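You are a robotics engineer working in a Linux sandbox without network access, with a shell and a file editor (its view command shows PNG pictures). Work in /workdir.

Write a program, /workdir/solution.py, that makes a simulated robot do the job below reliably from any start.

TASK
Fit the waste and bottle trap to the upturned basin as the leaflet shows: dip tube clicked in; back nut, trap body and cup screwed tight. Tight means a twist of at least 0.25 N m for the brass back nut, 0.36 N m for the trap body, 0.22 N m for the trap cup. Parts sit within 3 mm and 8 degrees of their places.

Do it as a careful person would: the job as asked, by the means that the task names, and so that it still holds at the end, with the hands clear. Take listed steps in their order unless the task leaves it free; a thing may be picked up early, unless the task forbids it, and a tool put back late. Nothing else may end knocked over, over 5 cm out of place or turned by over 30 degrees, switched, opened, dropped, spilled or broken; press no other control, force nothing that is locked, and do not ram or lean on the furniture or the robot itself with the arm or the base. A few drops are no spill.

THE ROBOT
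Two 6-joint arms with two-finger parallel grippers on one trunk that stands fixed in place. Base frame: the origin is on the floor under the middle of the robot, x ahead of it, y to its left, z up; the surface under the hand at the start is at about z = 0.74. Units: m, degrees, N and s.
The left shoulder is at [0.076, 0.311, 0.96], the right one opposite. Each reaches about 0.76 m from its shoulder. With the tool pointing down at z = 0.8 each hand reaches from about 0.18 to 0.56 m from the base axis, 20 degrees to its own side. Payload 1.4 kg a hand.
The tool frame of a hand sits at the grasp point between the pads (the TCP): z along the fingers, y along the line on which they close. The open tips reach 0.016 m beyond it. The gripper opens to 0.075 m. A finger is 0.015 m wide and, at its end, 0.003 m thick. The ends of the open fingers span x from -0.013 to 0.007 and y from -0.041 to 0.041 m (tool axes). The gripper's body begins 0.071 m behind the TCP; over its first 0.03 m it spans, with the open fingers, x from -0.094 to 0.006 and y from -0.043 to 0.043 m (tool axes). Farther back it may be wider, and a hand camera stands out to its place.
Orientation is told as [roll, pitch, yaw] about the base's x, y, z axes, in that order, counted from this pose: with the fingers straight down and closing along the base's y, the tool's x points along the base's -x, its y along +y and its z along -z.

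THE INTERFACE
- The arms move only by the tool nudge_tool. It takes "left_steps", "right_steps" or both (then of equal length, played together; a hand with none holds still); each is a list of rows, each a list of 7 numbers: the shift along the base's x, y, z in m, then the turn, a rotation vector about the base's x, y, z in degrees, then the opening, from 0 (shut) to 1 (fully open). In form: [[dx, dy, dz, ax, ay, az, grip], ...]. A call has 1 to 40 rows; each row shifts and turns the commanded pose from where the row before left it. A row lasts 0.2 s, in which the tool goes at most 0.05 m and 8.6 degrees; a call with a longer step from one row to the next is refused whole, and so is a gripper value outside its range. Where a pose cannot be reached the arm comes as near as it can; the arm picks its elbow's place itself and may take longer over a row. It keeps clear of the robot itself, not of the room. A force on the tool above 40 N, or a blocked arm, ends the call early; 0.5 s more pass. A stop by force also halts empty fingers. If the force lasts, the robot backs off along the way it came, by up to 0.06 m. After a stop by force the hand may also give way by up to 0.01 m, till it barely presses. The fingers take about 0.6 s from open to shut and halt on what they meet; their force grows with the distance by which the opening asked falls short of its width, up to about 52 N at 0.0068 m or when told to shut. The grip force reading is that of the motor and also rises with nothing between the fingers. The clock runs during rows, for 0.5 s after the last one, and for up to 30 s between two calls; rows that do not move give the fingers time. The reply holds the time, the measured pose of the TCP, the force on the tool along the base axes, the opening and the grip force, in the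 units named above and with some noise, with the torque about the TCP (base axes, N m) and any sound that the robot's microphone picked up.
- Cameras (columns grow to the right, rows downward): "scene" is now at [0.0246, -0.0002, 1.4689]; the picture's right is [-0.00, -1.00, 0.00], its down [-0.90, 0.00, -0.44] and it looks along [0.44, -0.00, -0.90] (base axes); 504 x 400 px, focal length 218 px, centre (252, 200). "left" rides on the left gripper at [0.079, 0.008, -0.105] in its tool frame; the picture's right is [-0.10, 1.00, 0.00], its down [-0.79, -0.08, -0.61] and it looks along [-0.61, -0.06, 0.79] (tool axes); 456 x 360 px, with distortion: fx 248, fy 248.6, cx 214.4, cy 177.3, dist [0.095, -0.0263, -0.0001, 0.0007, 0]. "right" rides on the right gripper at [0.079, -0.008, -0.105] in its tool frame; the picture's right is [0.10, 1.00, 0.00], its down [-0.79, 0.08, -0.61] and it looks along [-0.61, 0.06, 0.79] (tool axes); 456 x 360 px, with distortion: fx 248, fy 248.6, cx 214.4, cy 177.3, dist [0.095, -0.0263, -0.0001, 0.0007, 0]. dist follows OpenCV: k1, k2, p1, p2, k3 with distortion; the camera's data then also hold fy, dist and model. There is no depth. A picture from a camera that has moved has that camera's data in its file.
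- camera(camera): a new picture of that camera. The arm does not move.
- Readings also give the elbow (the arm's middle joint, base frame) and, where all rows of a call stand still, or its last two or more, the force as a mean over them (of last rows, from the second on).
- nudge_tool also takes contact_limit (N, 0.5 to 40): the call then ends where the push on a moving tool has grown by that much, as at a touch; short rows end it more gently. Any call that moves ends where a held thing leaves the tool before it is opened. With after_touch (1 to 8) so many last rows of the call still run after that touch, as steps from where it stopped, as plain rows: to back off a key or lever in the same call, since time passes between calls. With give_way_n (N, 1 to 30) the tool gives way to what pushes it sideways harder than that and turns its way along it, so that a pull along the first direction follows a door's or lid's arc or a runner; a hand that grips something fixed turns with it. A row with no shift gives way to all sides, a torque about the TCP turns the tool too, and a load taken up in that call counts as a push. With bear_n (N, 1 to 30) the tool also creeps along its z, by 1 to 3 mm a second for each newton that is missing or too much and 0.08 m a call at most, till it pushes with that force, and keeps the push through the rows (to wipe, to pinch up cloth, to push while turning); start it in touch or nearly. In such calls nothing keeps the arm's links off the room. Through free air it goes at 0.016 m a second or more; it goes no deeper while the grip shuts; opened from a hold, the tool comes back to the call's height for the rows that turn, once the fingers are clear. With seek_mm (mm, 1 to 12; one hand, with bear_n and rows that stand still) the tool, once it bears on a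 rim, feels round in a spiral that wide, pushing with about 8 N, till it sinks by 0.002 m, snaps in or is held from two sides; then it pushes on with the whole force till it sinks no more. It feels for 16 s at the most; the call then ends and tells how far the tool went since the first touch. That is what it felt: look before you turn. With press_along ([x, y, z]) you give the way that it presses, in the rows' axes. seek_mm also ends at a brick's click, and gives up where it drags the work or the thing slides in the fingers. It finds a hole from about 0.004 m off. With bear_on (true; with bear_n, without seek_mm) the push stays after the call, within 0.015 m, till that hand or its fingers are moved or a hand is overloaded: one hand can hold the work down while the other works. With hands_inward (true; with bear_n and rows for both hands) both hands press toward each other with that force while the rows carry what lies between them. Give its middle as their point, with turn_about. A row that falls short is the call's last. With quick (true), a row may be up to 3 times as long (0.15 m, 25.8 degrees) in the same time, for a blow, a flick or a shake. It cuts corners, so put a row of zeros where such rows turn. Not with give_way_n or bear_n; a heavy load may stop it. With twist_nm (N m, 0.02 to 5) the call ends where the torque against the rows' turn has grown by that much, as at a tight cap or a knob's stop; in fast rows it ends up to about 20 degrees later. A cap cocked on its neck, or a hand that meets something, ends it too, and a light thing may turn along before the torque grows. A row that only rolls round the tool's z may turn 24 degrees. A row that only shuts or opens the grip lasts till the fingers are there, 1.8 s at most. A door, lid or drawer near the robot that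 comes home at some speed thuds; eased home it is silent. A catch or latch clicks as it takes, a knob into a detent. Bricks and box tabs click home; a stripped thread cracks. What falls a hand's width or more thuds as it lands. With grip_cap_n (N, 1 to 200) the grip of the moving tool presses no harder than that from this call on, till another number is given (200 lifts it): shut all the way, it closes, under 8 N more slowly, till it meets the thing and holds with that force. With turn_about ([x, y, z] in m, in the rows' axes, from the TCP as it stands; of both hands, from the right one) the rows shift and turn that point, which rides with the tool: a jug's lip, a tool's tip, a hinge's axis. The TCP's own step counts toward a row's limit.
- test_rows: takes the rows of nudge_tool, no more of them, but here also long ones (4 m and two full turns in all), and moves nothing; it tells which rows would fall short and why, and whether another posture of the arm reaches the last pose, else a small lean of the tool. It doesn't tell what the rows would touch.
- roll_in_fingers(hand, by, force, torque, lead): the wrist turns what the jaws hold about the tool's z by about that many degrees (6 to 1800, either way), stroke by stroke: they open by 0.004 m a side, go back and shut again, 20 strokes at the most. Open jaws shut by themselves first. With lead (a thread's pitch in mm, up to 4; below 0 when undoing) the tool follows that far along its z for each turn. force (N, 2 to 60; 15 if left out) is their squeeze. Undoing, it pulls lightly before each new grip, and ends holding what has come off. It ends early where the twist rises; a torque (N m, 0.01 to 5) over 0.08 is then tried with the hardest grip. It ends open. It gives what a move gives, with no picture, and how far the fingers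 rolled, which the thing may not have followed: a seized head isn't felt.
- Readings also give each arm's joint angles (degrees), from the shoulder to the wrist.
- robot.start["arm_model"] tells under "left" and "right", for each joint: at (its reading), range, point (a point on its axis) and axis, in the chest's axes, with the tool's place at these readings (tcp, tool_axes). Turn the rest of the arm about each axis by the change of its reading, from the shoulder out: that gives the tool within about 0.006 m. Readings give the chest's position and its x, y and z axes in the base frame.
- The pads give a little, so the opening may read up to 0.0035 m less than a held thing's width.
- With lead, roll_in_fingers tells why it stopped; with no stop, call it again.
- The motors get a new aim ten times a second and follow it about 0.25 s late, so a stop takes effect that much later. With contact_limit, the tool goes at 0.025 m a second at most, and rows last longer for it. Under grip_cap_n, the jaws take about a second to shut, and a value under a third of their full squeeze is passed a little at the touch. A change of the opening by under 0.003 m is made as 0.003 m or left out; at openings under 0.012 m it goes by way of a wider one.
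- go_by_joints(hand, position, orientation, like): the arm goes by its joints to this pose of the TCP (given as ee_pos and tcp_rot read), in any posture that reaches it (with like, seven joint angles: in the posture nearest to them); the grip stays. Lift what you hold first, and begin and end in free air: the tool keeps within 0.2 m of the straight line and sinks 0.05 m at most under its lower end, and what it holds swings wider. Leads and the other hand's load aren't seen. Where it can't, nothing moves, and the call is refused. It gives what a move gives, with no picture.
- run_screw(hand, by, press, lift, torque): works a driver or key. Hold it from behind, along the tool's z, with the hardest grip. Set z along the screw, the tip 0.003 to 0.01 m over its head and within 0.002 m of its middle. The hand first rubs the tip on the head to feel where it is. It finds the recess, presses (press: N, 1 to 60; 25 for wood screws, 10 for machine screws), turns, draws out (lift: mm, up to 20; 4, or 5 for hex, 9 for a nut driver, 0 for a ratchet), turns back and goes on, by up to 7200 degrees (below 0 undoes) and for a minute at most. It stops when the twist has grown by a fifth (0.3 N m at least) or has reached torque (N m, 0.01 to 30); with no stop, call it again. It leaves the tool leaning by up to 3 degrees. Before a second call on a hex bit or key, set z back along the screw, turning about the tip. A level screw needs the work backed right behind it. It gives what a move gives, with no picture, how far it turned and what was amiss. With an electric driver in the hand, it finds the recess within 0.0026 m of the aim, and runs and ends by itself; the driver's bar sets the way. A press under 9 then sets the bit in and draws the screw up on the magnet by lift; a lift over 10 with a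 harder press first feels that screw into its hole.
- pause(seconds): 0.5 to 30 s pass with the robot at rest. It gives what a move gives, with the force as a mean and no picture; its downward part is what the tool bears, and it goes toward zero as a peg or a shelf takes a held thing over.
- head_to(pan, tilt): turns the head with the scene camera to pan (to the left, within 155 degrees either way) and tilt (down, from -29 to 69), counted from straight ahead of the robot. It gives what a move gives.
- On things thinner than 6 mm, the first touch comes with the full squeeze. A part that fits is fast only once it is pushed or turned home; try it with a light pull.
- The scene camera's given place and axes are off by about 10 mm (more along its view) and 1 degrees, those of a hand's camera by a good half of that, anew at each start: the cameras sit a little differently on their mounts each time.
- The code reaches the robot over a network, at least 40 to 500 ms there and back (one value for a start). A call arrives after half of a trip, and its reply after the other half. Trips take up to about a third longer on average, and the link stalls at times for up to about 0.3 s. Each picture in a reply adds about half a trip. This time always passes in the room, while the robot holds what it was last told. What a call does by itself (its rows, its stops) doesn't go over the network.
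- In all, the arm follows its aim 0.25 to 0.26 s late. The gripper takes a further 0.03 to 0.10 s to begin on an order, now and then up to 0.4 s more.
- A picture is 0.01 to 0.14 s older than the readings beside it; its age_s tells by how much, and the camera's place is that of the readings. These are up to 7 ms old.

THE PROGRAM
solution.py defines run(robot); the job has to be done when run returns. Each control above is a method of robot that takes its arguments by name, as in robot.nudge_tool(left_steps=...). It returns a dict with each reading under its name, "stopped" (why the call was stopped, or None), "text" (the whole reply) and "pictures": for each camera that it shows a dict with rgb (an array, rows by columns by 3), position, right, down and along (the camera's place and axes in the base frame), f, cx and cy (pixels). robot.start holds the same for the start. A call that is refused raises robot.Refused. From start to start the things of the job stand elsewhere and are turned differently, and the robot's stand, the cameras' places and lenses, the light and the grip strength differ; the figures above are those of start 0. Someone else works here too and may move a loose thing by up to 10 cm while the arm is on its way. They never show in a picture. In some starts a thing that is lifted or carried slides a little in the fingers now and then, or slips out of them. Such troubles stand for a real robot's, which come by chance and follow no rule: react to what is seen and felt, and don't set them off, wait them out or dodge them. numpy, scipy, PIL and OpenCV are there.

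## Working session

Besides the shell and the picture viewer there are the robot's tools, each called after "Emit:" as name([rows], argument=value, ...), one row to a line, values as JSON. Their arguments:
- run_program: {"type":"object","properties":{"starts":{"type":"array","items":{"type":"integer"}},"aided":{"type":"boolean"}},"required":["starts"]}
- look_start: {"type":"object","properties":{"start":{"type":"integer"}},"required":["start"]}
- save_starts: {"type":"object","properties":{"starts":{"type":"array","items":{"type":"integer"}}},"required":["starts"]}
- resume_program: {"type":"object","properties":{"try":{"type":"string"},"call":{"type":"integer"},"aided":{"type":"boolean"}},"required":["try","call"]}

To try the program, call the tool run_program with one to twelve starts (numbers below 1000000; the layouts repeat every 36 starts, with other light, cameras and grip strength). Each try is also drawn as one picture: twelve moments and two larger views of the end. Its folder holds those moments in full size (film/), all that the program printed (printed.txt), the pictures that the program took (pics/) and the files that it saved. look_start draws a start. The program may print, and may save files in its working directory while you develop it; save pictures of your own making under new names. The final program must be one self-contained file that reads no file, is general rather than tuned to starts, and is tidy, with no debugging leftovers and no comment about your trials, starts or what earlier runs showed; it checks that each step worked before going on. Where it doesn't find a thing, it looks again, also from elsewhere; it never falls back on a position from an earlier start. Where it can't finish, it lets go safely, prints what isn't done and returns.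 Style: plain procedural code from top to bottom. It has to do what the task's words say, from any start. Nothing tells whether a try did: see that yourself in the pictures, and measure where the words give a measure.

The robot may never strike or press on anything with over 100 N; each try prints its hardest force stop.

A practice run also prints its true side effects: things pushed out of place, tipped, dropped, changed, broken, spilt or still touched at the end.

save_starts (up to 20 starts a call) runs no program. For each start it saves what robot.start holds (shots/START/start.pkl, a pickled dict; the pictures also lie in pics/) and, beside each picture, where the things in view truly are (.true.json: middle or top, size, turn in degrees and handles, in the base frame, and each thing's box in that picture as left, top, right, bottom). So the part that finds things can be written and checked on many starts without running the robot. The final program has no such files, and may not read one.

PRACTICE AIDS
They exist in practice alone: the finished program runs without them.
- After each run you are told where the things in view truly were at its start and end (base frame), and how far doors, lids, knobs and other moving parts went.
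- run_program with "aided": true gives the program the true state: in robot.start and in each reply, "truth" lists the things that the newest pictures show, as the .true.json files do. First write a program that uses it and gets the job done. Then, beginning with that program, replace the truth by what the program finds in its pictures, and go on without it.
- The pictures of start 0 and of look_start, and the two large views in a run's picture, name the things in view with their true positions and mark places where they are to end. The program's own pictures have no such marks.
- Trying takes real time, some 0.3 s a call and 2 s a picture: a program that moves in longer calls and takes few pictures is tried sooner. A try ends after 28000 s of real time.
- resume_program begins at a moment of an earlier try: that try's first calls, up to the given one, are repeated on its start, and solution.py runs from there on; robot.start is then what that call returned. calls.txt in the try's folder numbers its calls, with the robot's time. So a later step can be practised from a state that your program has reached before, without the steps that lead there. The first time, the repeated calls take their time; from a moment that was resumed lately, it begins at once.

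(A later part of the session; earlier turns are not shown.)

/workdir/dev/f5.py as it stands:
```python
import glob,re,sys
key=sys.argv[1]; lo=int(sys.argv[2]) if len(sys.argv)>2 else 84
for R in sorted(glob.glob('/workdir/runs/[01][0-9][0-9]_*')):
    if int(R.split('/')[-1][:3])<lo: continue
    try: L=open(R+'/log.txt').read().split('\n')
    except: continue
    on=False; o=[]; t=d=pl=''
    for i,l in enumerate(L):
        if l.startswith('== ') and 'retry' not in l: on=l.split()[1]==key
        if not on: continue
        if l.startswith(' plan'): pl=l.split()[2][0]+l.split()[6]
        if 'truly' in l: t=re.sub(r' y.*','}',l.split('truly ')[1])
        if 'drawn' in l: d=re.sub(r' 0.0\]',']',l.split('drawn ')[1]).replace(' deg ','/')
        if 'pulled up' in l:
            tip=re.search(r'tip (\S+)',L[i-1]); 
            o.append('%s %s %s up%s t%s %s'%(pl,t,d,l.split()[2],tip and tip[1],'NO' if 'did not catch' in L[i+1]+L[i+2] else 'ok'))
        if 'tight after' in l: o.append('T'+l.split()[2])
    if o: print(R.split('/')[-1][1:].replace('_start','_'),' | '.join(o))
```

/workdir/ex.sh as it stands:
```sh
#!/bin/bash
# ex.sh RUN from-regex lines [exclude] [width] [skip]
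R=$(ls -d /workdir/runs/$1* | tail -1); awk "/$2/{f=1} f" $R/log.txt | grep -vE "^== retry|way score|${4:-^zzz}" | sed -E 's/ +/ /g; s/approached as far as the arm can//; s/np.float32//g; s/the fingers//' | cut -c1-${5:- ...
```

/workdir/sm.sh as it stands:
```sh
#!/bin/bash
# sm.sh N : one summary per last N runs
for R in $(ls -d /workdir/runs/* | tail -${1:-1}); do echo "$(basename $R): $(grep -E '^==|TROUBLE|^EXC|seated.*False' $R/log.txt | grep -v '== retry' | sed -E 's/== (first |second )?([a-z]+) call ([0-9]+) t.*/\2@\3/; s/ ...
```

Emit:
run_program(starts=[0,22,34,4,44,45,48,49,57,63,67,71], aided=true)

```text
start 0: the program ran to its end; ended at 2235 s after 855 calls; force stops 0; side effects: none; picture: runs/088_start0/film.png
truly, at the start (base frame, m): upturned steel basin middle [0.422, 0.043, 0.806], turned -89.0 degrees; thick rubber washer middle [0.347, 0.449, 0.757], turned -87.0 degrees; grey overflow collar middle [0.349, -0.194, 0.75], turned 37.0 degrees; thick rubber washer middle [0.356, 0.269, 0.757], turned -87.0 degrees; white plastic washer middle [0.351, 0.359, 0.755], turned -87.0 degrees; small red washer middle [0.446, 0.313, 0.755], turned -87.0 degrees; blue sealing ring middle [0.441, 0.413, 0.756], turned -87.0 degrees; brass back nut middle [0.208, -0.005, 0.745], turned -32.0 degrees; trap body middle [0.466, -0.178, 0.766], turned -84.0 degrees; grey dip tube middle [0.359, -0.393, 0.756], turned -20.0 degrees; trap cup middle [0.473, -0.427, 0.764], turned -47.0 degrees; washer board middle [0.397, 0.361, 0.747], turned -87.0 degrees
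truly, at the end (base frame, m): upturned steel basin middle [0.417, 0.042, 0.806], turned -90.0 degrees; grey overflow collar middle [0.425, 0.05, 0.826], turned 46.0 degrees; blue sealing ring middle [0.417, 0.043, 0.92], turned 170.0 degrees; brass back nut middle [0.417, 0.042, 0.85], turned 13.0 degrees; trap body middle [0.403, 0.041, 0.895], turned -174.0 degrees; trap cup middle [0.417, 0.042, 0.945], turned 19.0 degrees; blue taped plastic pipe middle [0.368, -0.565, 0.792], turned -90.0 degrees; red taped copper pipe middle [0.368, -0.615, 0.792], turned -90.0 degrees; long copper pipe middle [0.432, -0.565, 0.804], turned -90.0 degrees; grey blanking plug middle [0.368, -0.665, 0.769], turned -90.0 degrees; long plastic pipe middle [0.432, -0.615, 0.804], turned -90.0 degrees; washer board middle [0.398, 0.361, 0.747], turned -87.0 degrees; pipe stand middle [0.4, -0.64, 0.753], turned -90.0 degrees; red taped plastic pipe middle [0.432, -0.665, 0.786], turned -90.0 degrees

start 22: the program ran to its end; ended at 1902 s after 778 calls; force stops 0; side effects: none; picture: runs/088_start22/film.png
truly, at the start (base frame, m): upturned steel basin middle [0.355, 0.149, 0.806], turned -85.0 degrees; thick rubber washer middle [0.294, 0.542, 0.757], turned -85.0 degrees; grey overflow collar middle [0.434, -0.111, 0.75], turned 18.0 degrees; thick rubber washer middle [0.309, 0.362, 0.757], turned -85.0 degrees; white plastic washer middle [0.302, 0.452, 0.755], turned -85.0 degrees; small red washer middle [0.398, 0.41, 0.755], turned -85.0 degrees; blue sealing ring middle [0.389, 0.509, 0.756], turned -85.0 degrees; brass back nut middle [0.256, -0.305, 0.745], turned 40.0 degrees; trap body middle [0.578, -0.056, 0.766], turned 0.0 degrees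; grey dip tube middle [0.371, -0.301, 0.756], turned -44.0 degrees; trap cup middle [0.686, -0.18, 0.764], turned -152.0 degrees; blue taped plastic pipe middle [0.368, -0.465, 0.792], turned -90.0 degrees; long copper pipe middle [0.432, -0.465, 0.804], turned -90.0 degrees; red taped copper pipe middle [0.368, -0.515, 0.792], turned -90.0 degrees; long plastic pipe middle [0.432, -0.515, 0.804], turned -90.0 degrees; grey blanking plug middle [0.368, -0.565, 0.769], turned -90.0 degrees
truly, at the end (base frame, m): upturned steel basin middle [0.352, 0.149, 0.806], turned -86.0 degrees; grey overflow collar middle [0.364, 0.149, 0.826], turned 3.0 degrees; blue sealing ring middle [0.353, 0.149, 0.92], turned -43.0 degrees; brass back nut middle [0.352, 0.149, 0.85], turned 5.0 degrees; trap body middle [0.366, 0.151, 0.895], turned 8.0 degrees; trap cup middle [0.352, 0.149, 0.945], turned -101.0 degrees; blue taped plastic pipe middle [0.368, -0.465, 0.792], turned -90.0 degrees; red taped copper pipe middle [0.368, -0.515, 0.792], turned -90.0 degrees; grey blanking plug middle [0.368, -0.565, 0.769], turned -90.0 degrees; washer board middle [0.344, 0.456, 0.747], turned -87.0 degrees; long copper pipe middle [0.432, -0.465, 0.804], turned -90.0 degrees; long plastic pipe middle [0.432, -0.515, 0.804], turned -90.0 degrees; pipe stand middle [0.4, -0.54, 0.753], turned -90.0 degrees; red taped plastic pipe middle [0.432, -0.565, 0.786], turned -90.0 degrees

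start 34: the program ran to its end; ended at 2567 s after 951 calls; force stops 0; side effects: none; picture: runs/088_start34/film.png
truly, at the start (base frame, m): upturned steel basin middle [0.402, -0.057, 0.806], turned -99.0 degrees; thick rubber washer middle [0.452, 0.378, 0.757], turned -113.0 degrees; grey overflow collar middle [0.656, -0.202, 0.75], turned 160.0 degrees; thick rubber washer middle [0.382, 0.212, 0.757], turned -113.0 degrees; white plastic washer middle [0.417, 0.295, 0.755], turned -113.0 degrees; small red washer middle [0.483, 0.213, 0.755], turned -113.0 degrees; blue sealing ring middle [0.521, 0.305, 0.756], turned -113.0 degrees; brass back nut middle [0.241, -0.281, 0.745], turned -114.0 degrees; trap body middle [0.535, -0.398, 0.766], turned -3.0 degrees; grey dip tube middle [0.433, -0.285, 0.756], turned -149.0 degrees; trap cup middle [0.267, -0.377, 0.764], turned 104.0 degrees; washer board middle [0.46, 0.277, 0.747], turned -113.0 degrees; thread tape spool middle [0.35, 0.72, 0.748], turned -90.0 degrees
truly, at the end (base frame, m): upturned steel basin middle [0.399, -0.059, 0.806], turned -111.0 degrees; thick rubber washer middle [0.399, -0.058, 0.839], turned 66.0 degrees; grey overflow collar middle [0.388, -0.055, 0.826], turned 153.0 degrees; white plastic washer middle [0.4, -0.059, 0.843], turned -160.0 degrees; blue sealing ring middle [0.399, -0.059, 0.92], turned 137.0 degrees; brass back nut middle [0.399, -0.059, 0.85], turned -123.0 degrees; trap body middle [0.411, -0.066, 0.895], turned -30.0 degrees; grey dip tube middle [0.399, -0.059, 0.916], turned -158.0 degrees; trap cup middle [0.399, -0.059, 0.945], turned -145.0 degrees; blue taped plastic pipe middle [0.368, -0.665, 0.792], turned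 -90.0 degrees; red taped copper pipe middle [0.368, -0.715, 0.792], turned -90.0 degrees; long copper pipe middle [0.432, -0.665, 0.804], turned -90.0 degrees; thread tape spool middle [0.35, 0.72, 0.748], turned -90.0 degrees; long plastic pipe middle [0.432, -0.715, 0.804], turned -90.0 degrees; grey blanking plug middle [0.368, -0.765, 0.769], turned -90.0 degrees; pipe stand middle [0.4, -0.74, 0.753], turned -90.0 degrees

start 4: the program ran to its end; ended at 1466 s after 499 calls; force stops 0; side effects: none; picture: runs/088_start4/film.png
truly, at the start (base frame, m): upturned steel basin middle [0.62, -0.152, 0.806], turned -14.0 degrees; thick rubber washer middle [0.351, 0.461, 0.757], turned -115.0 degrees; grey overflow collar middle [0.351, -0.443, 0.75], turned 47.0 degrees; thick rubber washer middle [0.273, 0.298, 0.757], turned -115.0 degrees; white plastic washer middle [0.312, 0.38, 0.755], turned -115.0 degrees; small red washer middle [0.373, 0.295, 0.755], turned -115.0 degrees; blue sealing ring middle [0.416, 0.385, 0.756], turned -115.0 degrees; brass back nut middle [0.257, -0.334, 0.745], turned 80.0 degrees; trap body middle [0.506, -0.396, 0.766], turned 105.0 degrees; grey dip tube middle [0.372, -0.111, 0.756], turned 60.0 degrees; trap cup middle [0.234, -0.114, 0.764], turned 76.0 degrees; washer board middle [0.353, 0.36, 0.747], turned -115.0 degrees; blue taped plastic pipe middle [0.368, -0.565, 0.792], turned -90.0 degrees; long copper pipe middle [0.432, -0.565, 0.804], turned -90.0 degrees; trap leaflet middle [0.646, 0.316, 0.873], turned -89.0 degrees; red taped copper pipe middle [0.368, -0.615, 0.792], turned -90.0 degrees
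truly, at the end (base frame, m): upturned steel basin middle [0.62, -0.152, 0.806], turned -14.0 degrees; thick rubber washer middle [0.62, -0.153, 0.839], turned 95.0 degrees; grey overflow collar middle [0.629, -0.146, 0.826], turned 34.0 degrees; thick rubber washer middle [0.62, -0.153, 0.813], turned -180.0 degrees; white plastic washer middle [0.65, -0.166, 0.838], turned 62.0 degrees; brass back nut middle [0.257, -0.334, 0.745], turned 80.0 degrees; trap body middle [0.506, -0.396, 0.766], turned 105.0 degrees; grey dip tube middle [0.372, -0.111, 0.756], turned 60.0 degrees; trap cup middle [0.234, -0.114, 0.764], turned 76.0 degrees; blue taped plastic pipe middle [0.368, -0.565, 0.792], turned -90.0 degrees; red taped copper pipe middle [0.368, -0.615, 0.792], turned -90.0 degrees; long copper pipe middle [0.432, -0.565, 0.804], turned -90.0 degrees; grey blanking plug middle [0.368, -0.665, 0.769], turned -90.0 degrees; long plastic pipe middle [0.432, -0.615, 0.804], turned -90.0 degrees; pipe stand middle [0.4, -0.64, 0.753], turned -90.0 degrees; red taped plastic pipe middle [0.432, -0.665, 0.786], turned -90.0 degrees

start 44: the program ran to its end; ended at 2191 s after 769 calls; force stops 0; side effects: none; picture: runs/088_start44/film.png
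truly, at the start (base frame, m): upturned steel basin middle [0.416, -0.033, 0.806], turned 93.0 degrees; thick rubber washer middle [0.362, 0.402, 0.757], turned -122.0 degrees; grey overflow collar middle [0.611, -0.182, 0.75], turned -84.0 degrees; thick rubber washer middle [0.266, 0.249, 0.757], turned -122.0 degrees; white plastic washer middle [0.314, 0.326, 0.755], turned -122.0 degrees; small red washer middle [0.366, 0.234, 0.755], turned -122.0 degrees; blue sealing ring middle [0.419, 0.319, 0.756], turned -122.0 degrees; brass back nut middle [0.222, -0.205, 0.745], turned 19.0 degrees; trap body middle [0.247, -0.35, 0.766], turned -142.0 degrees; grey dip tube middle [0.307, -0.509, 0.756], turned 141.0 degrees; trap cup middle [0.503, -0.404, 0.764], turned 37.0 degrees; washer board middle [0.353, 0.301, 0.747], turned -122.0 degrees
truly, at the end (base frame, m): upturned steel basin middle [0.413, -0.036, 0.806], turned 91.0 degrees; thick rubber washer middle [0.412, -0.036, 0.839], turned 150.0 degrees; grey overflow collar middle [0.41, -0.047, 0.826], turned -101.0 degrees; white plastic washer middle [0.412, -0.036, 0.843], turned 137.0 degrees; blue sealing ring middle [0.412, -0.036, 0.92], turned 140.0 degrees; brass back nut middle [0.413, -0.036, 0.85], turned 6.0 degrees; trap body middle [0.424, -0.044, 0.895], turned -33.0 degrees; grey dip tube middle [0.413, -0.036, 0.916], turned -143.0 degrees; trap cup middle [0.413, -0.036, 0.945], turned 86.0 degrees; blue taped plastic pipe middle [0.368, -0.615, 0.792], turned -90.0 degrees; red taped copper pipe middle [0.368, -0.665, 0.792], turned -90.0 degrees; long copper pipe middle [0.432, -0.615, 0.804], turned -90.0 degrees; washer board middle [0.353, 0.301, 0.747], turned -122.0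 degrees; long plastic pipe middle [0.432, -0.665, 0.804], turned -90.0 degrees; grey blanking plug middle [0.368, -0.715, 0.769], turned -90.0 degrees; pipe stand middle [0.4, -0.69, 0.753], turned -90.0 degrees

start 45: the program ran to its end; ended at 1951 s after 767 calls; force stops 0; side effects: none; picture: runs/088_start45/film.png
truly, at the start (base frame, m): upturned steel basin middle [0.43, 0.09, 0.806], turned -90.0 degrees; thick rubber washer middle [0.361, 0.51, 0.757], turned -112.0 degrees; grey overflow collar middle [0.231, -0.063, 0.75], turned -73.0 degrees; thick rubber washer middle [0.294, 0.343, 0.757], turned -112.0 degrees; white plastic washer middle [0.328, 0.427, 0.755], turned -112.0 degrees; small red washer middle [0.394, 0.346, 0.755], turned -112.0 degrees; blue sealing ring middle [0.432, 0.439, 0.756], turned -112.0 degrees; brass back nut middle [0.305, -0.263, 0.745], turned -67.0 degrees; trap body middle [0.441, -0.166, 0.766], turned -44.0 degrees; grey dip tube middle [0.583, -0.237, 0.756], turned 93.0 degrees; trap cup middle [0.639, -0.027, 0.764], turned 130.0 degrees; washer board middle [0.37, 0.41, 0.747], turned -112.0 degrees
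truly, at the end (base frame, m): upturned steel basin middle [0.425, 0.089, 0.806], turned -91.0 degrees; grey overflow collar middle [0.419, 0.079, 0.826], turned -119.0 degrees; blue sealing ring middle [0.425, 0.089, 0.92], turned 155.0 degrees; brass back nut middle [0.425, 0.089, 0.85], turned -104.0 degrees; trap body middle [0.433, 0.101, 0.895], turned 57.0 degrees; trap cup middle [0.425, 0.089, 0.945], turned 149.0 degrees; blue taped plastic pipe middle [0.368, -0.515, 0.792], turned -90.0 degrees; red taped copper pipe middle [0.368, -0.565, 0.792], turned -90.0 degrees; grey blanking plug middle [0.368, -0.615, 0.769], turned -90.0 degrees; long copper pipe middle [0.432, -0.515, 0.804], turned -90.0 degrees; long plastic pipe middle [0.432, -0.565, 0.804], turned -90.0 degrees; washer board middle [0.372, 0.409, 0.747], turned -112.0 degrees; pipe stand middle [0.4, -0.59, 0.753], turned -90.0 degrees; red taped plastic pipe middle [0.432, -0.615, 0.786], turned -90.0 degrees

start 48: the program ran to its end; ended at 2152 s after 848 calls; force stops 0; side effects: none; picture: runs/088_start48/film.png
truly, at the start (base frame, m): upturned steel basin middle [0.471, 0.047, 0.806], turned -91.0 degrees; thick rubber washer middle [0.485, 0.479, 0.757], turned -125.0 degrees; grey overflow collar middle [0.362, -0.313, 0.75], turned -155.0 degrees; thick rubber washer middle [0.383, 0.331, 0.757], turned -125.0 degrees; white plastic washer middle [0.434, 0.405, 0.755], turned -125.0 degrees; blue sealing ring middle [0.538, 0.394, 0.756], turned -125.0 degrees; brass back nut middle [0.552, -0.231, 0.745], turned -140.0 degrees; trap body middle [0.271, 0.102, 0.766], turned -99.0 degrees; grey dip tube middle [0.688, -0.299, 0.756], turned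 -11.0 degrees; trap cup middle [0.436, -0.175, 0.764], turned 101.0 degrees; blue taped plastic pipe middle [0.418, -0.565, 0.792], turned -90.0 degrees; red taped copper pipe middle [0.418, -0.615, 0.792], turned -90.0 degrees; long plastic pipe middle [0.482, -0.615, 0.804], turned -90.0 degrees; grey blanking plug middle [0.418, -0.665, 0.769], turned -90.0 degrees; pipe stand middle [0.45, -0.64, 0.753], turned -90.0 degrees; washer board middle [0.472, 0.379, 0.747], turned -125.0 degrees
truly, at the end (base frame, m): upturned steel basin middle [0.469, 0.048, 0.806], turned -94.0 degrees; grey overflow collar middle [0.462, 0.039, 0.826], turned -126.0 degrees; blue sealing ring middle [0.47, 0.048, 0.92], turned -110.0 degrees; trap body middle [0.457, 0.041, 0.895], turned -148.0 degrees; trap cup middle [0.469, 0.048, 0.945], turned 124.0 degrees; blue taped plastic pipe middle [0.418, -0.565, 0.792], turned -90.0 degrees; red taped copper pipe middle [0.418, -0.615, 0.792], turned -90.0 degrees; long copper pipe middle [0.482, -0.565, 0.804], turned -90.0 degrees; grey blanking plug middle [0.418, -0.665, 0.769], turned -90.0 degrees; long plastic pipe middle [0.482, -0.615, 0.804], turned -90.0 degrees; washer board middle [0.466, 0.377, 0.747], turned -121.0 degrees; pipe stand middle [0.45, -0.64, 0.753], turned -90.0 degrees

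start 49: the program ran to its end; ended at 2286 s after 883 calls; force stops 0; side effects: none; picture: runs/088_start49/film.png
truly, at the start (base frame, m): upturned steel basin middle [0.466, 0.077, 0.806], turned -90.0 degrees; thick rubber washer middle [0.398, 0.525, 0.757], turned -97.0 degrees; grey overflow collar middle [0.761, -0.136, 0.75], turned 5.0 degrees; thick rubber washer middle [0.375, 0.347, 0.757], turned -97.0 degrees; white plastic washer middle [0.386, 0.436, 0.755], turned -97.0 degrees; small red washer middle [0.472, 0.375, 0.755], turned -97.0 degrees; blue sealing ring middle [0.484, 0.474, 0.756], turned -97.0 degrees; brass back nut middle [0.512, -0.286, 0.745], turned 165.0 degrees; trap body middle [0.532, -0.166, 0.766], turned 165.0 degrees; grey dip tube middle [0.267, -0.191, 0.756], turned 25.0 degrees; trap cup middle [0.448, -0.381, 0.764], turned 148.0 degrees; washer board middle [0.432, 0.43, 0.747], turned -97.0 degrees; trap leaflet middle [0.719, 0.352, 0.873], turned -88.0 degrees
truly, at the end (base frame, m): upturned steel basin middle [0.465, 0.079, 0.806], turned -91.0 degrees; grey overflow collar middle [0.476, 0.084, 0.826], turned 25.0 degrees; blue sealing ring middle [0.465, 0.079, 0.92], turned 151.0 degrees; brass back nut middle [0.465, 0.079, 0.85], turned -151.0 degrees; trap body middle [0.454, 0.088, 0.895], turned 144.0 degrees; trap cup middle [0.465, 0.079, 0.945], turned -155.0 degrees; blue taped plastic pipe middle [0.418, -0.515, 0.792], turned -90.0 degrees; red taped copper pipe middle [0.418, -0.565, 0.792], turned -90.0 degrees; grey blanking plug middle [0.418, -0.615, 0.769], turned -90.0 degrees; long copper pipe middle [0.482, -0.515, 0.804], turned -90.0 degrees; long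 plastic pipe middle [0.482, -0.565, 0.804], turned -90.0 degrees; washer board middle [0.434, 0.43, 0.747], turned -97.0 degrees; pipe stand middle [0.45, -0.59, 0.753], turned -90.0 degrees; red taped plastic pipe middle [0.482, -0.615, 0.786], turned -90.0 degrees

start 57: the program ran to its end; ended at 2456 s after 947 calls; force stops 0; side effects: none; picture: runs/088_start57/film.png
truly, at the start (base frame, m): upturned steel basin middle [0.48, 0.09, 0.806], turned -90.0 degrees; thick rubber washer middle [0.39, 0.529, 0.757], turned -109.0 degrees; grey overflow collar middle [0.286, 0.205, 0.75], turned 29.0 degrees; thick rubber washer middle [0.331, 0.358, 0.757], turned -109.0 degrees; white plastic washer middle [0.36, 0.443, 0.755], turned -109.0 degrees; small red washer middle [0.431, 0.366, 0.755], turned -109.0 degrees; blue sealing ring middle [0.464, 0.461, 0.756], turned -109.0 degrees; brass back nut middle [0.321, -0.317, 0.745], turned -107.0 degrees; trap body middle [0.738, -0.055, 0.766], turned 67.0 degrees; grey dip tube middle [0.501, -0.374, 0.756], turned 74.0 degrees; trap cup middle [0.641, -0.2, 0.764], turned 163.0 degrees; blue taped plastic pipe middle [0.418, -0.515, 0.792], turned -90.0 degrees; red taped copper pipe middle [0.418, -0.565, 0.792], turned -90.0 degrees; long plastic pipe middle [0.482, -0.565, 0.804], turned -90.0 degrees; grey blanking plug middle [0.418, -0.615, 0.769], turned -90.0 degrees; pipe stand middle [0.45, -0.59, 0.753], turned -90.0 degrees
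truly, at the end (base frame, m): upturned steel basin middle [0.479, 0.101, 0.806], turned -91.0 degrees; grey overflow collar middle [0.478, 0.112, 0.826], turned 96.0 degrees; blue sealing ring middle [0.479, 0.101, 0.92], turned -170.0 degrees; brass back nut middle [0.479, 0.101, 0.85], turned 67.0 degrees; trap body middle [0.493, 0.097, 0.895], turned -13.0 degrees; trap cup middle [0.479, 0.101, 0.945], turned -153.0 degrees; blue taped plastic pipe middle [0.418, -0.515, 0.792], turned -90.0 degrees; red taped copper pipe middle [0.418, -0.565, 0.792], turned -90.0 degrees; grey blanking plug middle [0.418, -0.615, 0.769], turned -90.0 degrees; long copper pipe middle [0.482, -0.515, 0.804], turned -90.0 degrees; long plastic pipe middle [0.482, -0.565, 0.804], turned -90.0 degrees; washer board middle [0.402, 0.429, 0.747], turned -109.0 degrees; pipe stand middle [0.45, -0.59, 0.753], turned -90.0 degrees; red taped plastic pipe middle [0.482, -0.615, 0.786], turned -90.0 degrees

start 63: the program ran to its end; ended at 2407 s after 879 calls; force stops 0; side effects: none; picture: runs/088_start63/film.png
truly, at the start (base frame, m): upturned steel basin middle [0.486, 0.032, 0.806], turned -18.0 degrees; thick rubber washer middle [0.369, 0.461, 0.757], turned -96.0 degrees; grey overflow collar middle [0.348, -0.212, 0.75], turned 174.0 degrees; thick rubber washer middle [0.35, 0.282, 0.757], turned -96.0 degrees; white plastic washer middle [0.359, 0.372, 0.755], turned -96.0 degrees; small red washer middle [0.445, 0.312, 0.755], turned -96.0 degrees; blue sealing ring middle [0.456, 0.412, 0.756], turned -96.0 degrees; brass back nut middle [0.349, -0.389, 0.745], turned -37.0 degrees; trap body middle [0.491, -0.367, 0.766], turned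 37.0 degrees; grey dip tube middle [0.537, -0.185, 0.756], turned -113.0 degrees; trap cup middle [0.714, -0.222, 0.764], turned -173.0 degrees; blue taped plastic pipe middle [0.468, -0.565, 0.792], turned -90.0 degrees; long copper pipe middle [0.532, -0.565, 0.804], turned -90.0 degrees; washer board middle [0.405, 0.367, 0.747], turned -96.0 degrees; grey blanking plug middle [0.468, -0.665, 0.769], turned -90.0 degrees; long plastic pipe middle [0.532, -0.615, 0.804], turned -90.0 degrees
truly, at the end (base frame, m): upturned steel basin middle [0.477, 0.037, 0.806], turned -24.0 degrees; grey overflow collar middle [0.466, 0.039, 0.826], turned 170.0 degrees; blue sealing ring middle [0.477, 0.038, 0.92], turned -53.0 degrees; brass back nut middle [0.477, 0.037, 0.85], turned 2.0 degrees; trap body middle [0.489, 0.045, 0.895], turned 34.0 degrees; trap cup middle [0.477, 0.037, 0.945], turned -168.0 degrees; washer board middle [0.403, 0.367, 0.747], turned -96.0 degrees; blue taped plastic pipe middle [0.468, -0.565, 0.792], turned -90.0 degrees; red taped copper pipe middle [0.468, -0.615, 0.792], turned -90.0 degrees; grey blanking plug middle [0.468, -0.665, 0.769], turned -90.0 degrees

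start 67: the program ran to its end; ended at 2176 s after 819 calls; force stops 0; side effects: none; picture: runs/088_start67/film.png
truly, at the start (base frame, m): upturned steel basin middle [0.421, 0.083, 0.806], turned -92.0 degrees; thick rubber washer middle [0.361, 0.501, 0.757], turned -68.0 degrees; grey overflow collar middle [0.277, -0.355, 0.75], turned -9.0 degrees; thick rubber washer middle [0.428, 0.335, 0.757], turned -68.0 degrees; white plastic washer middle [0.395, 0.418, 0.755], turned -68.0 degrees; small red washer middle [0.499, 0.406, 0.755], turned -68.0 degrees; blue sealing ring middle [0.461, 0.499, 0.756], turned -68.0 degrees; brass back nut middle [0.654, -0.046, 0.745], turned -68.0 degrees; trap body middle [0.382, -0.285, 0.766], turned 81.0 degrees; grey dip tube middle [0.27, -0.236, 0.756], turned -107.0 degrees; trap cup middle [0.568, -0.186, 0.764], turned -47.0 degrees; washer board middle [0.437, 0.435, 0.747], turned -68.0 degrees
truly, at the end (base frame, m): upturned steel basin middle [0.416, 0.083, 0.806], turned -95.0 degrees; grey overflow collar middle [0.407, 0.09, 0.826], turned 141.0 degrees; blue sealing ring middle [0.416, 0.083, 0.92], turned 158.0 degrees; brass back nut middle [0.416, 0.083, 0.85], turned -44.0 degrees; trap body middle [0.418, 0.097, 0.895], turned 82.0 degrees; trap cup middle [0.416, 0.083, 0.945], turned -1.0 degrees; blue taped plastic pipe middle [0.368, -0.515, 0.792], turned -90.0 degrees; red taped copper pipe middle [0.368, -0.565, 0.792], turned -90.0 degrees; grey blanking plug middle [0.368, -0.615, 0.769], turned -90.0 degrees; long copper pipe middle [0.432, -0.515, 0.804], turned -90.0 degrees; long plastic pipe middle [0.432, -0.565, 0.804], turned -90.0 degrees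; pipe stand middle [0.4, -0.59, 0.753], turned -90.0 degrees; red taped plastic pipe middle [0.432, -0.615, 0.786], turned -90.0 degrees; washer board middle [0.436, 0.435, 0.747], turned -68.0 degrees

start 71: the program ran to its end; ended at 2262 s after 816 calls; force stops 0; side effects: none; picture: runs/088_start71/film.png
truly, at the start (base frame, m): upturned steel basin middle [0.364, -0.079, 0.806], turned -177.0 degrees; thick rubber washer middle [0.33, 0.306, 0.757], turned -86.0 degrees; grey overflow collar middle [0.258, -0.29, 0.75], turned 87.0 degrees; thick rubber washer middle [0.343, 0.127, 0.757], turned -86.0 degrees; white plastic washer middle [0.336, 0.216, 0.755], turned -86.0 degrees; small red washer middle [0.432, 0.173, 0.755], turned -86.0 degrees; blue sealing ring middle [0.424, 0.273, 0.756], turned -86.0 degrees; brass back nut middle [0.276, -0.501, 0.745], turned -49.0 degrees; trap body middle [0.306, -0.385, 0.766], turned 179.0 degrees; grey dip tube middle [0.429, -0.564, 0.756], turned -142.0 degrees; trap cup middle [0.456, -0.352, 0.764], turned -154.0 degrees; washer board middle [0.382, 0.22, 0.747], turned -86.0 degrees; blue taped plastic pipe middle [0.368, -0.665, 0.792], turned -90.0 degrees
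truly, at the end (base frame, m): upturned steel basin middle [0.359, -0.079, 0.806], turned -179.0 degrees; thick rubber washer middle [0.36, -0.079, 0.839], turned -90.0 degrees; grey overflow collar middle [0.368, -0.073, 0.826], turned 35.0 degrees; thick rubber washer middle [0.359, -0.079, 0.813], turned -132.0 degrees; white plastic washer middle [0.359, -0.079, 0.843], turned -104.0 degrees; blue sealing ring middle [0.359, -0.079, 0.92], turned -61.0 degrees; brass back nut middle [0.359, -0.079, 0.85], turned 65.0 degrees; trap body middle [0.359, -0.093, 0.895], turned -89.0 degrees; grey dip tube middle [0.359, -0.079, 0.916], turned -155.0 degrees; trap cup middle [0.359, -0.079, 0.945], turned -103.0 degrees; blue taped plastic pipe middle [0.368, -0.665, 0.792], turned -90.0 degrees; red taped copper pipe middle [0.368, -0.715, 0.792], turned -90.0 degrees; long copper pipe middle [0.432, -0.665, 0.804], turned -90.0 degrees; thread tape spool middle [0.35, 0.72, 0.748], turned -90.0 degrees; long plastic pipe middle [0.432, -0.715, 0.804], turned -90.0 degrees; grey blanking plug middle [0.368, -0.765, 0.769], turned -90.0 degrees
```

```bash
cd /workdir; ./sm.sh 12 600; python3 dev/f5.py cup 88 | cut -c1-330
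```

```text
088_start0: rubber@31 collar@63 rubber@87 white@115 nut@139 <hand does not get down to the nut> red@351 body@391 <body slipped> <fingers missed the body> tube@620 blue@662 <blue did not go over> <blue slipped> 3x<unseated> cup@714 end@854 
088_start22: rubber@31 collar@61 rubber@87 white@116 <unseated> nut@143 red@311 body@348 tube@516 blue@558 <blue slipped> cup@612 end@777 
088_start34: rubber@31 collar@60 rubber@84 <second rubber has slid in the fingers> white@148 12x<unseated> nut@342 red@527 <hand does not get down to the red> <red slipped> body@579 tube@739 blue@779 cup@814 end@950 
088_start4: rubber@31 collar@61 rubber@87 white@139 <white slipped> 3x<unseated> <white has slid in the fingers> <white slipped> 3x<unseated> <white was not found> EXC RuntimeError('the white was not found') fit_part:2386 try_part:2364 take:1813 reach_over:1708 find_again:1861 
088_start44: rubber@31 collar@61 rubber@85 white@115 nut@138 <fingers missed the nut> red@323 body@360 tube@544 blue@584 cup@619 end@768 
088_start45: rubber@31 collar@61 rubber@97 white@127 nut@150 red@322 body@357 tube@530 blue@575 cup@612 end@766 
088_start48: rubber@33 collar@61 rubber@86 white@115 nut@139 <nut slipped> red@325 <red slipped> body@382 tube@570 blue@614 <blue slipped> <blue did not go over> <blue slipped> 3x<unseated> cup@690 end@847 
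088_start49: rubber@31 <first rubber did not go over> collar@79 <hand does not get down to the collar> rubber@169 white@200 nut@224 <nut slipped> red@401 body@442 tube@620 blue@667 cup@701 <cup did not catch its thread> end@882 
088_start57: rubber@32 collar@67 rubber@92 white@120 nut@147 <nut slipped> <hand does not get down to the nut> <unseated> red@370 body@412 <hand does not get down to the body> <unseated> <fingers missed the body> <body slipped> tube@681 blue@725 <blue did not go over> <blue slipped> 3x<unseated> cup@782 end@946 
088_start63: rubber@31 collar@67 rubber@91 white@119 nut@147 red@331 body@374 tube@565 blue@613 <blue slipped> cup@666 2x<cup did not catch its thread> end@878 
088_start67: rubber@31 collar@63 rubber@92 white@122 nut@148 red@318 body@355 tube@583 blue@633 cup@671 end@818 
088_start71: rubber@31 collar@60 rubber@87 <second rubber did not go over> white@131 nut@155 red@321 body@361 2x<body has slid in the fingers> tube@580 blue@641 cup@677 end@815 
88_0 r35 {-1 1 961 t1} {0 0 954 t0 y-6} foot 929.0 up1.2 t0.8 ok | T1015
88_22 r45 {1 0 958 t3} {0 0 954 t0 y-121} foot 930.4 up2.2 t1.3 ok | T1016
88_34 r20 {0 0 958 t0} {0 0 954 t0 y-168} foot 930.4 up1.0 t1.1 ok | T1015
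88_44 r25 {-2 1 960 t1} {0 0 954 t0 y65} foot 929.5 up1.4 t2.1 ok | T1012
88_45 r45 {0 2 962 t1} {-1 0 954 t0 y132} foot 931.4 up1.3 t0.5 ok | T1023
88_48 l35 {1 2 959 t0} {0 0 954 t0 y102} foot 933.1 up1.9 t1.1 ok | T1012
88_49 r50 {-1 0 959 t5} {-10 2 955 t1 y-167} foot 931.3 up17.3 t2.5 NO | r50 {0 2 963 t3} {0 0 954 t0 y-178} foot 929.7 up1.8 t0.6 ok | T1018
88_57 r50 {1 3 959 t1} {0 0 954 t0 y-174} foot 930.5 up2.8 t0.8 ok | T1026
88_63 r50 {0 -1 957 t1} {-7 3 956 t3 y-151} foot 934.3 up15.8 t0.9 NO | r50 {4 -1 961 t1} {-1 -1 956 t3 y-155} foot 934.0 up17.1 t5.2 NO | r50 {1 -4 961 t1} {0 0 954 t0 y-159} foot 932.7 up1.8 t1.1 ok | T1046
88_67 r45 {1 1 959 t4} {0 0 954 t0 y-22} foot 931.9 up1.8 t0.2 ok | T1014
88_71 r20 {0 -2 963 t0} {0 0 954 t0 y-129} foot 930.4 up1.2 t0.7 ok | T1008
```

```bash
cd /workdir; cp -r src src_bak16; ./ex.sh 088_start34 '^== white' 75 '^  held|^  waste' 150 | cut -c1-150 | head -75
```

```text
== white call 148 t404 12:08 cpu 24
 plan white left cost 1/0 tilt 20 hd 31
 seen 48 white 0.67 1.00 raw z 752.8 lean 0.3 [418.5 296.4 753.5] {off 2 1 0 y-113/29}
 seen 49 white 0.61 1.00 raw z 753.4 lean 0.3 [418.7 297.5 753.8] {off 2 3 0 y-113/29}
 truly {0 -3 879 t0 y-169}
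 OFF [3.3 -2.1 1.7] [-0.3 0.2 -1.4 1.4 -1.4 -1.4]
 truly {4 -3 884 t3 y-169}
 OFF [2.7 -1.7 0.6] [-0.3 0.2 -1.4 1.4 -1.4 -1.4]
 truly {3 -1 859 t10 y-179}
 truly {2 -2 862 t16 y-168}
 OFF [1.6 1.2 0.7] [-0.3 -0.1 -0.6 1.4 -1. -1.4]
 truly {3 -4 867 t35 y-160}
 OFF [1.8 -1.6 0.7] [-0.4 -0.3 -0.7 1.4 -1.4 -1.4]
 truly {2 -3 870 t34 y-160}
 down
 seated white 64 False 0.38 [-11.3 -2.0 4.3] lean 3.4 {3 -5 860 t35 y178} ((-0.0015456676), (-0.49316168))
 seated white 65 False 0.52 [-0.1 -1.5 -1.4] lean 1.4 {3 -5 860 t35 y178} ((-0.010632515), (-0.7726922))
 seated white 66 False 0.54 [-0.1 -0.6 -1.5] lean 2.1 {3 -5 860 t35 y178} ((-0.019563079), (-0.808707))
 seated white 67 False 0.48 [0.7 -0.6 -1.3] lean 2.1 {3 -5 860 t35 y178} ((-0.022167683), (-0.6620116))
 seated white 68 False 0.48 [-0.1 -1.5 -1.8] lean 1.6 {3 -5 860 t35 y178} ((-0.012007952), (-0.70341325))
 seated white 69 False 0.58 [0.5 -1.2 -2.1] lean 1.4 {3 -5 860 t35 y178} ((-0.018007755), (-0.80264354))
 find again white [401.9 -55.8 841.7] [406.9 -58.1 858.4] [418.7 297.5 753.8]
 seen 70 white 0.70 1.00 raw z 860.3 lean 33.7 [403.9 -57.5 860.3] {off -1 4 2 y178/2}
 plan white right cost 1/1 tilt -24 hd -53
 seen 71 white 0.59 1.00 raw z 857.6 lean 34.5 [406.9 -60.1 857.6] {off 2 1 -1 y178/-7}
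 seen 72 white 0.65 1.00 raw z 858.3 lean 35.0 [407.0 -60.7 858.3] {off 3 1 -0 y178/-7}
 truly {5 -6 861 t34 y179}
 truly {7 -6 876 t6 y-116}
 down
 jammed [-2.1 -1.5 13.2] 12.2 {-2 -2 858 t17 y-138}
 truly {0 -1 859 t17 y-128}
 OFF [1.9 1.2 -0.2] [ 0. 0.1 0. -0.7 -0.4 0.2]
 down
 jammed [-0.4 0.6 13.1] 2.5 {4 0 860 t32 y-132}
 truly {5 1 861 t32 y-123}
 down
 seated white 84 False 0.42 [-0.1 -0.8 0.9] lean 2.1 {4 1 859 t32 y-131} ((-0.010479093), (-1.0654125))
 seated white 85 False 0.49 [2.3 -0.5 -1.0] lean 3.3 {4 1 859 t32 y-131} ((-0.03140402), (-0.9615295))
 seated white 86 False 0.62 [-2.3 -0.8 -3.8] lean 0.4 {4 1 859 t32 y-131} ((-0.02039349), (-0.706516))
 seated white 87 False 0.39 [-0.1 -0.1 -0.0] lean 1.4 {4 1 859 t32 y-131} ((-0.0041737556), (-0.94097304))
 seated white 88 False 0.62 [1.6 1.2 -7.8] lean 0.4 {4 1 859 t32 y-131} ((-0.032196283), (-0.8230996))
 seated white 89 False 0.63 [-0.1 0.3 -7.8] lean 3.2 {4 1 859 t32 y-131} ((-0.00793767), (-0.79448724))
 find again white [403.6 -55.1 841.3] [403.2 -54.8 856.3] [407.0 -60.7 858.3]
 nothing 90 at [403.8 -55.1 844.5] 0.37 1.00 False
 nothing 90 at [403.3 -55.1 818.1] 0.71 1.00 False
 seen 91 white 0.58 1.00 raw z 855.4 lean 39.0 [420.9 -84.4 855.4] {off 16 -29 -2 y-131/1}
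 plan white right cost 0/0 tilt 38 hd -0
 NOT seen 92 white 0.27 1.00 None {off 16 -29 -2 y-131/38}
 find again white [420.9 -84.4 855.4] [403.6 -55.1 841.3] [403.2 -54.8 856.3] [407.0 -60.7 858.3]
 seen 93 white 0.47 1.00 raw z 862.0 lean 30.0 [404.7 -56.0 862.0] {off -1 0 4 y-131/-3}
 plan white right cost 2/0 tilt 11 hd 1
 seen 94 white 0.48 1.00 raw z 858.7 lean 29.1 [404.4 -53.5 858.7] {off -1 3 1 y-131/41}
 seen 95 white 0.52 1.00 raw z 859.7 lean 31.3 [406.0 -54.3 859.7] {off 1 2 2 y-131/41}
 truly {3 0 860 t30 y-135}
 down
 seated white 99 True 0.62 [0.7 0.3 0.3] lean 0.5 {2 0 843 t0 y-143} 
== nut call 342 t978 12:14 cpu 51
 plan nut right cost 1/0 tilt -15 hd 23 -> [400.0 -460.0] up
 seen 100 nut 0.60 0.95 raw z 739.6 lean 1.1 [238.5 -280.0 739.9] {off -3 1 0 y-114/4}
 seen 101 nut 0.67 0.93 raw z 739.2 lean 0.4 [238.2 -279.1 739.8] {off -3 2 0 y-114/5}
 plan nut right cost 0/0 tilt 15 hd -5
 seen 104 nut 0.69 0.99 raw z 738.7 lean 1.4 [410.7 -468.3 739.5] {off -4 -3 -0 y178/-62}
 seen 105 nut 0.71 0.97 raw z 738.8 lean 1.4 [409.8 -471.2 739.5] {off -5 -6 -0 y178/-62}
 truly {0 0 880 t1 y-93}
 drawn [-1.7 1.5 0.0] hu 1.1 deg 65
 pulled up 2.6 of 11.1 [-2.2, -3.7, -12.7]
 screwing nut 0.0 right tilt 15 from 100 to -19
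 sight 110 0.65 [-3.2 -0.9 1.1] z 854.0 {0 0 859 t0 y-171}
 twist free 0.12 0.41 0.39 0.42 0.43 0.40 0.44 0.53
 tight after 1385 z 842.7 free [0.09 0.12 0.14] higher 0.0
 seated nut 123 True 0.57 [-0.5 -0.5 1.4] lean 1.6 {0 0 850 t0 y-122} 
== red call 527 t1449 12:18 cpu 60
 plan red left cost 4/3 tilt 20 hd 81
 seen 124 red 0.76 1.00 raw z 751.9 lean 0.5 [481.5 215.5 753.0] {off -1 3 -0 y-113/69}
 seen 125 red 0.66 1.00 raw z 752.4 lean 0.8 [481.1 213.4 753.0] {off -2 0 -1 y-113/69}
```

```bash
cd /workdir; ./ex.sh 088_start34 '^== white' 34 'XXX' 150 | cut -c1-150; echo; ./ex.sh 088_start34 '^== second' 42 'XXX' 150 | cut -c1-150
```

```text
== white call 148 t404 12:08 cpu 24
 plan white left cost 1/0 tilt 20 hd 31
 seen 48 white 0.67 1.00 raw z 752.8 lean 0.3 [418.5 296.4 753.5] {off 2 1 0 y-113/29}
 seen 49 white 0.61 1.00 raw z 753.4 lean 0.3 [418.7 297.5 753.8] {off 2 3 0 y-113/29}
 held 50 0.56 [-0.5 -0.1 -0.8] tip 0.7 w 58.0 
 held 51 0.55 [0.1 -0.2 -0.0] tip 0.5 w 58.0 
 waste 51 left 1.00 1.00 [-0.1 -1.1 -0.5] z 871.0 raw 869.4 b 0.12
 truly {0 -3 879 t0 y-169}
 held 52 0.46 [-0.3 0.2 0.2] tip 0.5 w 58.0 
 waste 52 left 0.86 0.67 [2.0 1.4 1.1] z 872.1 raw 872.1 b 0.12
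 OFF [3.3 -2.1 1.7] [-0.3 0.2 -1.4 1.4 -1.4 -1.4]
 truly {4 -3 884 t3 y-169}
 held 53 0.49 [1.1 0.7 0.6] tip 4.0 w 58.0 
 waste 53 left 0.83 0.42 [-0.3 -0.0 -0.3] z 871.8 raw 871.8 b 0.12
 OFF [2.7 -1.7 0.6] [-0.3 0.2 -1.4 1.4 -1.4 -1.4]
 held 54 0.42 [0.2 -0.2 -0.7] tip 7.9 w 58.0 
 truly {3 -1 859 t10 y-179}
 held 55 0.42 [0.1 -1.0 0.1] tip 1.2 w 58.0 
 waste 55 left 0.96 0.54 [-1.3 -2.3 0.9] z 872.7 raw 872.7 b 0.12
 held 56 0.42 [1.1 -0.7 -0.5] tip 16.3 w 58.0 
 truly {2 -2 862 t16 y-168}
 held 57 0.43 [-1.8 1.8 -0.7] tip 4.3 w 58.0 
 waste 57 left 0.46 0.00 [-0.3 0.1 -0.7] z 872.0 raw 872.0 b 0.12
 OFF [1.6 1.2 0.7] [-0.3 -0.1 -0.6 1.4 -1. -1.4]
 held 58 0.00 [0.0 0.0 0.0] tip 0.0 w 58.1 unseen
 truly {3 -4 867 t35 y-160}
 held 59 0.00 [0.0 0.0 0.0] tip 0.0 w 58.1 unseen
 waste 59 left 0.35 0.00 [1.3 0.5 5.0] z 877.0 raw 877.0 b 0.12
 OFF [1.8 -1.6 0.7] [-0.4 -0.3 -0.7 1.4 -1.4 -1.4]
 held 60 0.00 [0.0 0.0 0.0] tip 0.0 w 58.1 unseen
 truly {2 -3 870 t34 y-160}
 held 61 0.00 [0.0 0.0 0.0] tip 0.0 w 58.1 unseen
 waste 61 left 0.45 0.00 [0.6 0.1 3.2] z 880.2 raw 880.2 b 0.12
 held 62 0.00 [0.0 0.0 0.0] tip 0.0 w 58.1 unseen

== second rubber call 84 t228 12:07 cpu 18
 plan second rubber left cost 1/0 tilt 20 hd 29
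 seen 31 second rubber 0.66 1.00 raw z 752.6 lean 0.4 [451.9 379.3 753.5] {off -0 1 -0 y-113/40}
 seen 32 second rubber 0.67 1.00 raw z 752.8 lean 0.1 [452.4 379.4 753.4] {off 0 1 -1 y-113/40}
 held 33 0.64 [2.5 0.3 2.3] tip 1.7 w 45.7 
 held 34 0.66 [-0.3 0.0 0.7] tip 0.5 w 45.7 
 waste 34 left 1.00 0.73 [0.6 0.9 0.7] z 871.9 raw 868.2 b 0.10
 truly {2 -2 873 t2 y-178}
 held 35 0.63 [0.5 -0.0 1.1] tip 0.1 w 45.7 
 waste 35 left 0.52 0.52 [0.2 -1.0 0.8] z 872.7 raw 872.7 b 0.10
 held 36 0.51 [-0.9 -0.4 3.7] tip 12.2 w 57.8 
 truly {2 0 863 t12 y176}
 held 37 0.57 [-0.0 0.1 -0.3] tip 0.8 w 57.8 
 waste 37 left 0.75 0.38 [-0.6 -1.8 0.7] z 873.5 raw 873.5 b 0.10
 TROUBLE the second rubber has slid in 
 held 38 0.75 [-0.1 -0.0 0.3] tip 0.2 w 57.8 
 held 39 0.71 [0.4 -0.0 -0.6] tip 0.3 w 57.8 
 plan second rubber right cost 10/10 tilt 15 hd 9
 seen 40 second rubber 0.72 1.00 raw z 745.3 lean 1.0 [255.3 110.3 742.2] {off -2 9 2 y132/73}
 seen 41 second rubber 0.69 1.00 raw z 744.5 lean 0.7 [256.3 109.3 742.4] {off -1 8 2 y132/73}
 held 42 0.81 [0.0 -0.1 -0.4] tip 0.7 w 45.6 
 held 43 0.66 [-0.0 0.0 -0.0] tip 0.3 w 45.6 
 waste 43 right 1.00 1.00 [1.5 2.3 -3.4] z 870.1 raw 867.6 b 0.05
 truly {1 1 877 t0 y116}
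 held 44 0.69 [0.2 -0.0 -0.3] tip 0.2 w 45.6 
 waste 44 right 0.88 0.75 [0.8 -0.4 0.0] z 870.1 raw 870.1 b 0.05
 held 45 0.37 [-0.1 0.1 -0.2] tip 2.0 w 58.0 
 down
 held 46 0.49 [0.2 -0.2 0.5] tip 2.3 w 58.0 
 waste 47 right 1.00 1.00 [-1.0 -0.6 1.4] z 871.4 raw 870.4 b 0.06
 seated second rubber 47 True 0.63 [0.2 -0.8 0.3] lean 0.8 {1 0 839 t0 y88} 
== white call 148 t404 12:08 cpu 24
 plan white left cost 1/0 tilt 20 hd 31
 seen 48 white 0.67 1.00 raw z 752.8 lean 0.3 [418.5 296.4 753.5] {off 2 1 0 y-113/29}
 seen 49 white 0.61 1.00 raw z 753.4 lean 0.3 [418.7 297.5 753.8] {off 2 3 0 y-113/29}
 held 50 0.56 [-0.5 -0.1 -0.8] tip 0.7 w 58.0 
 held 51 0.55 [0.1 -0.2 -0.0] tip 0.5 w 58.0 
 waste 51 left 1.00 1.00 [-0.1 -1.1 -0.5] z 871.0 raw 869.4 b 0.12
 truly {0 -3 879 t0 y-169}
 held 52 0.46 [-0.3 0.2 0.2] tip 0.5 w 58.0 
 waste 52 left 0.86 0.67 [2.0 1.4 1.1] z 872.1 raw 872.1 b 0.12
 OFF [3.3 -2.1 1.7] [-0.3 0.2 -1.4 1.4 -1.4 -1.4]
```

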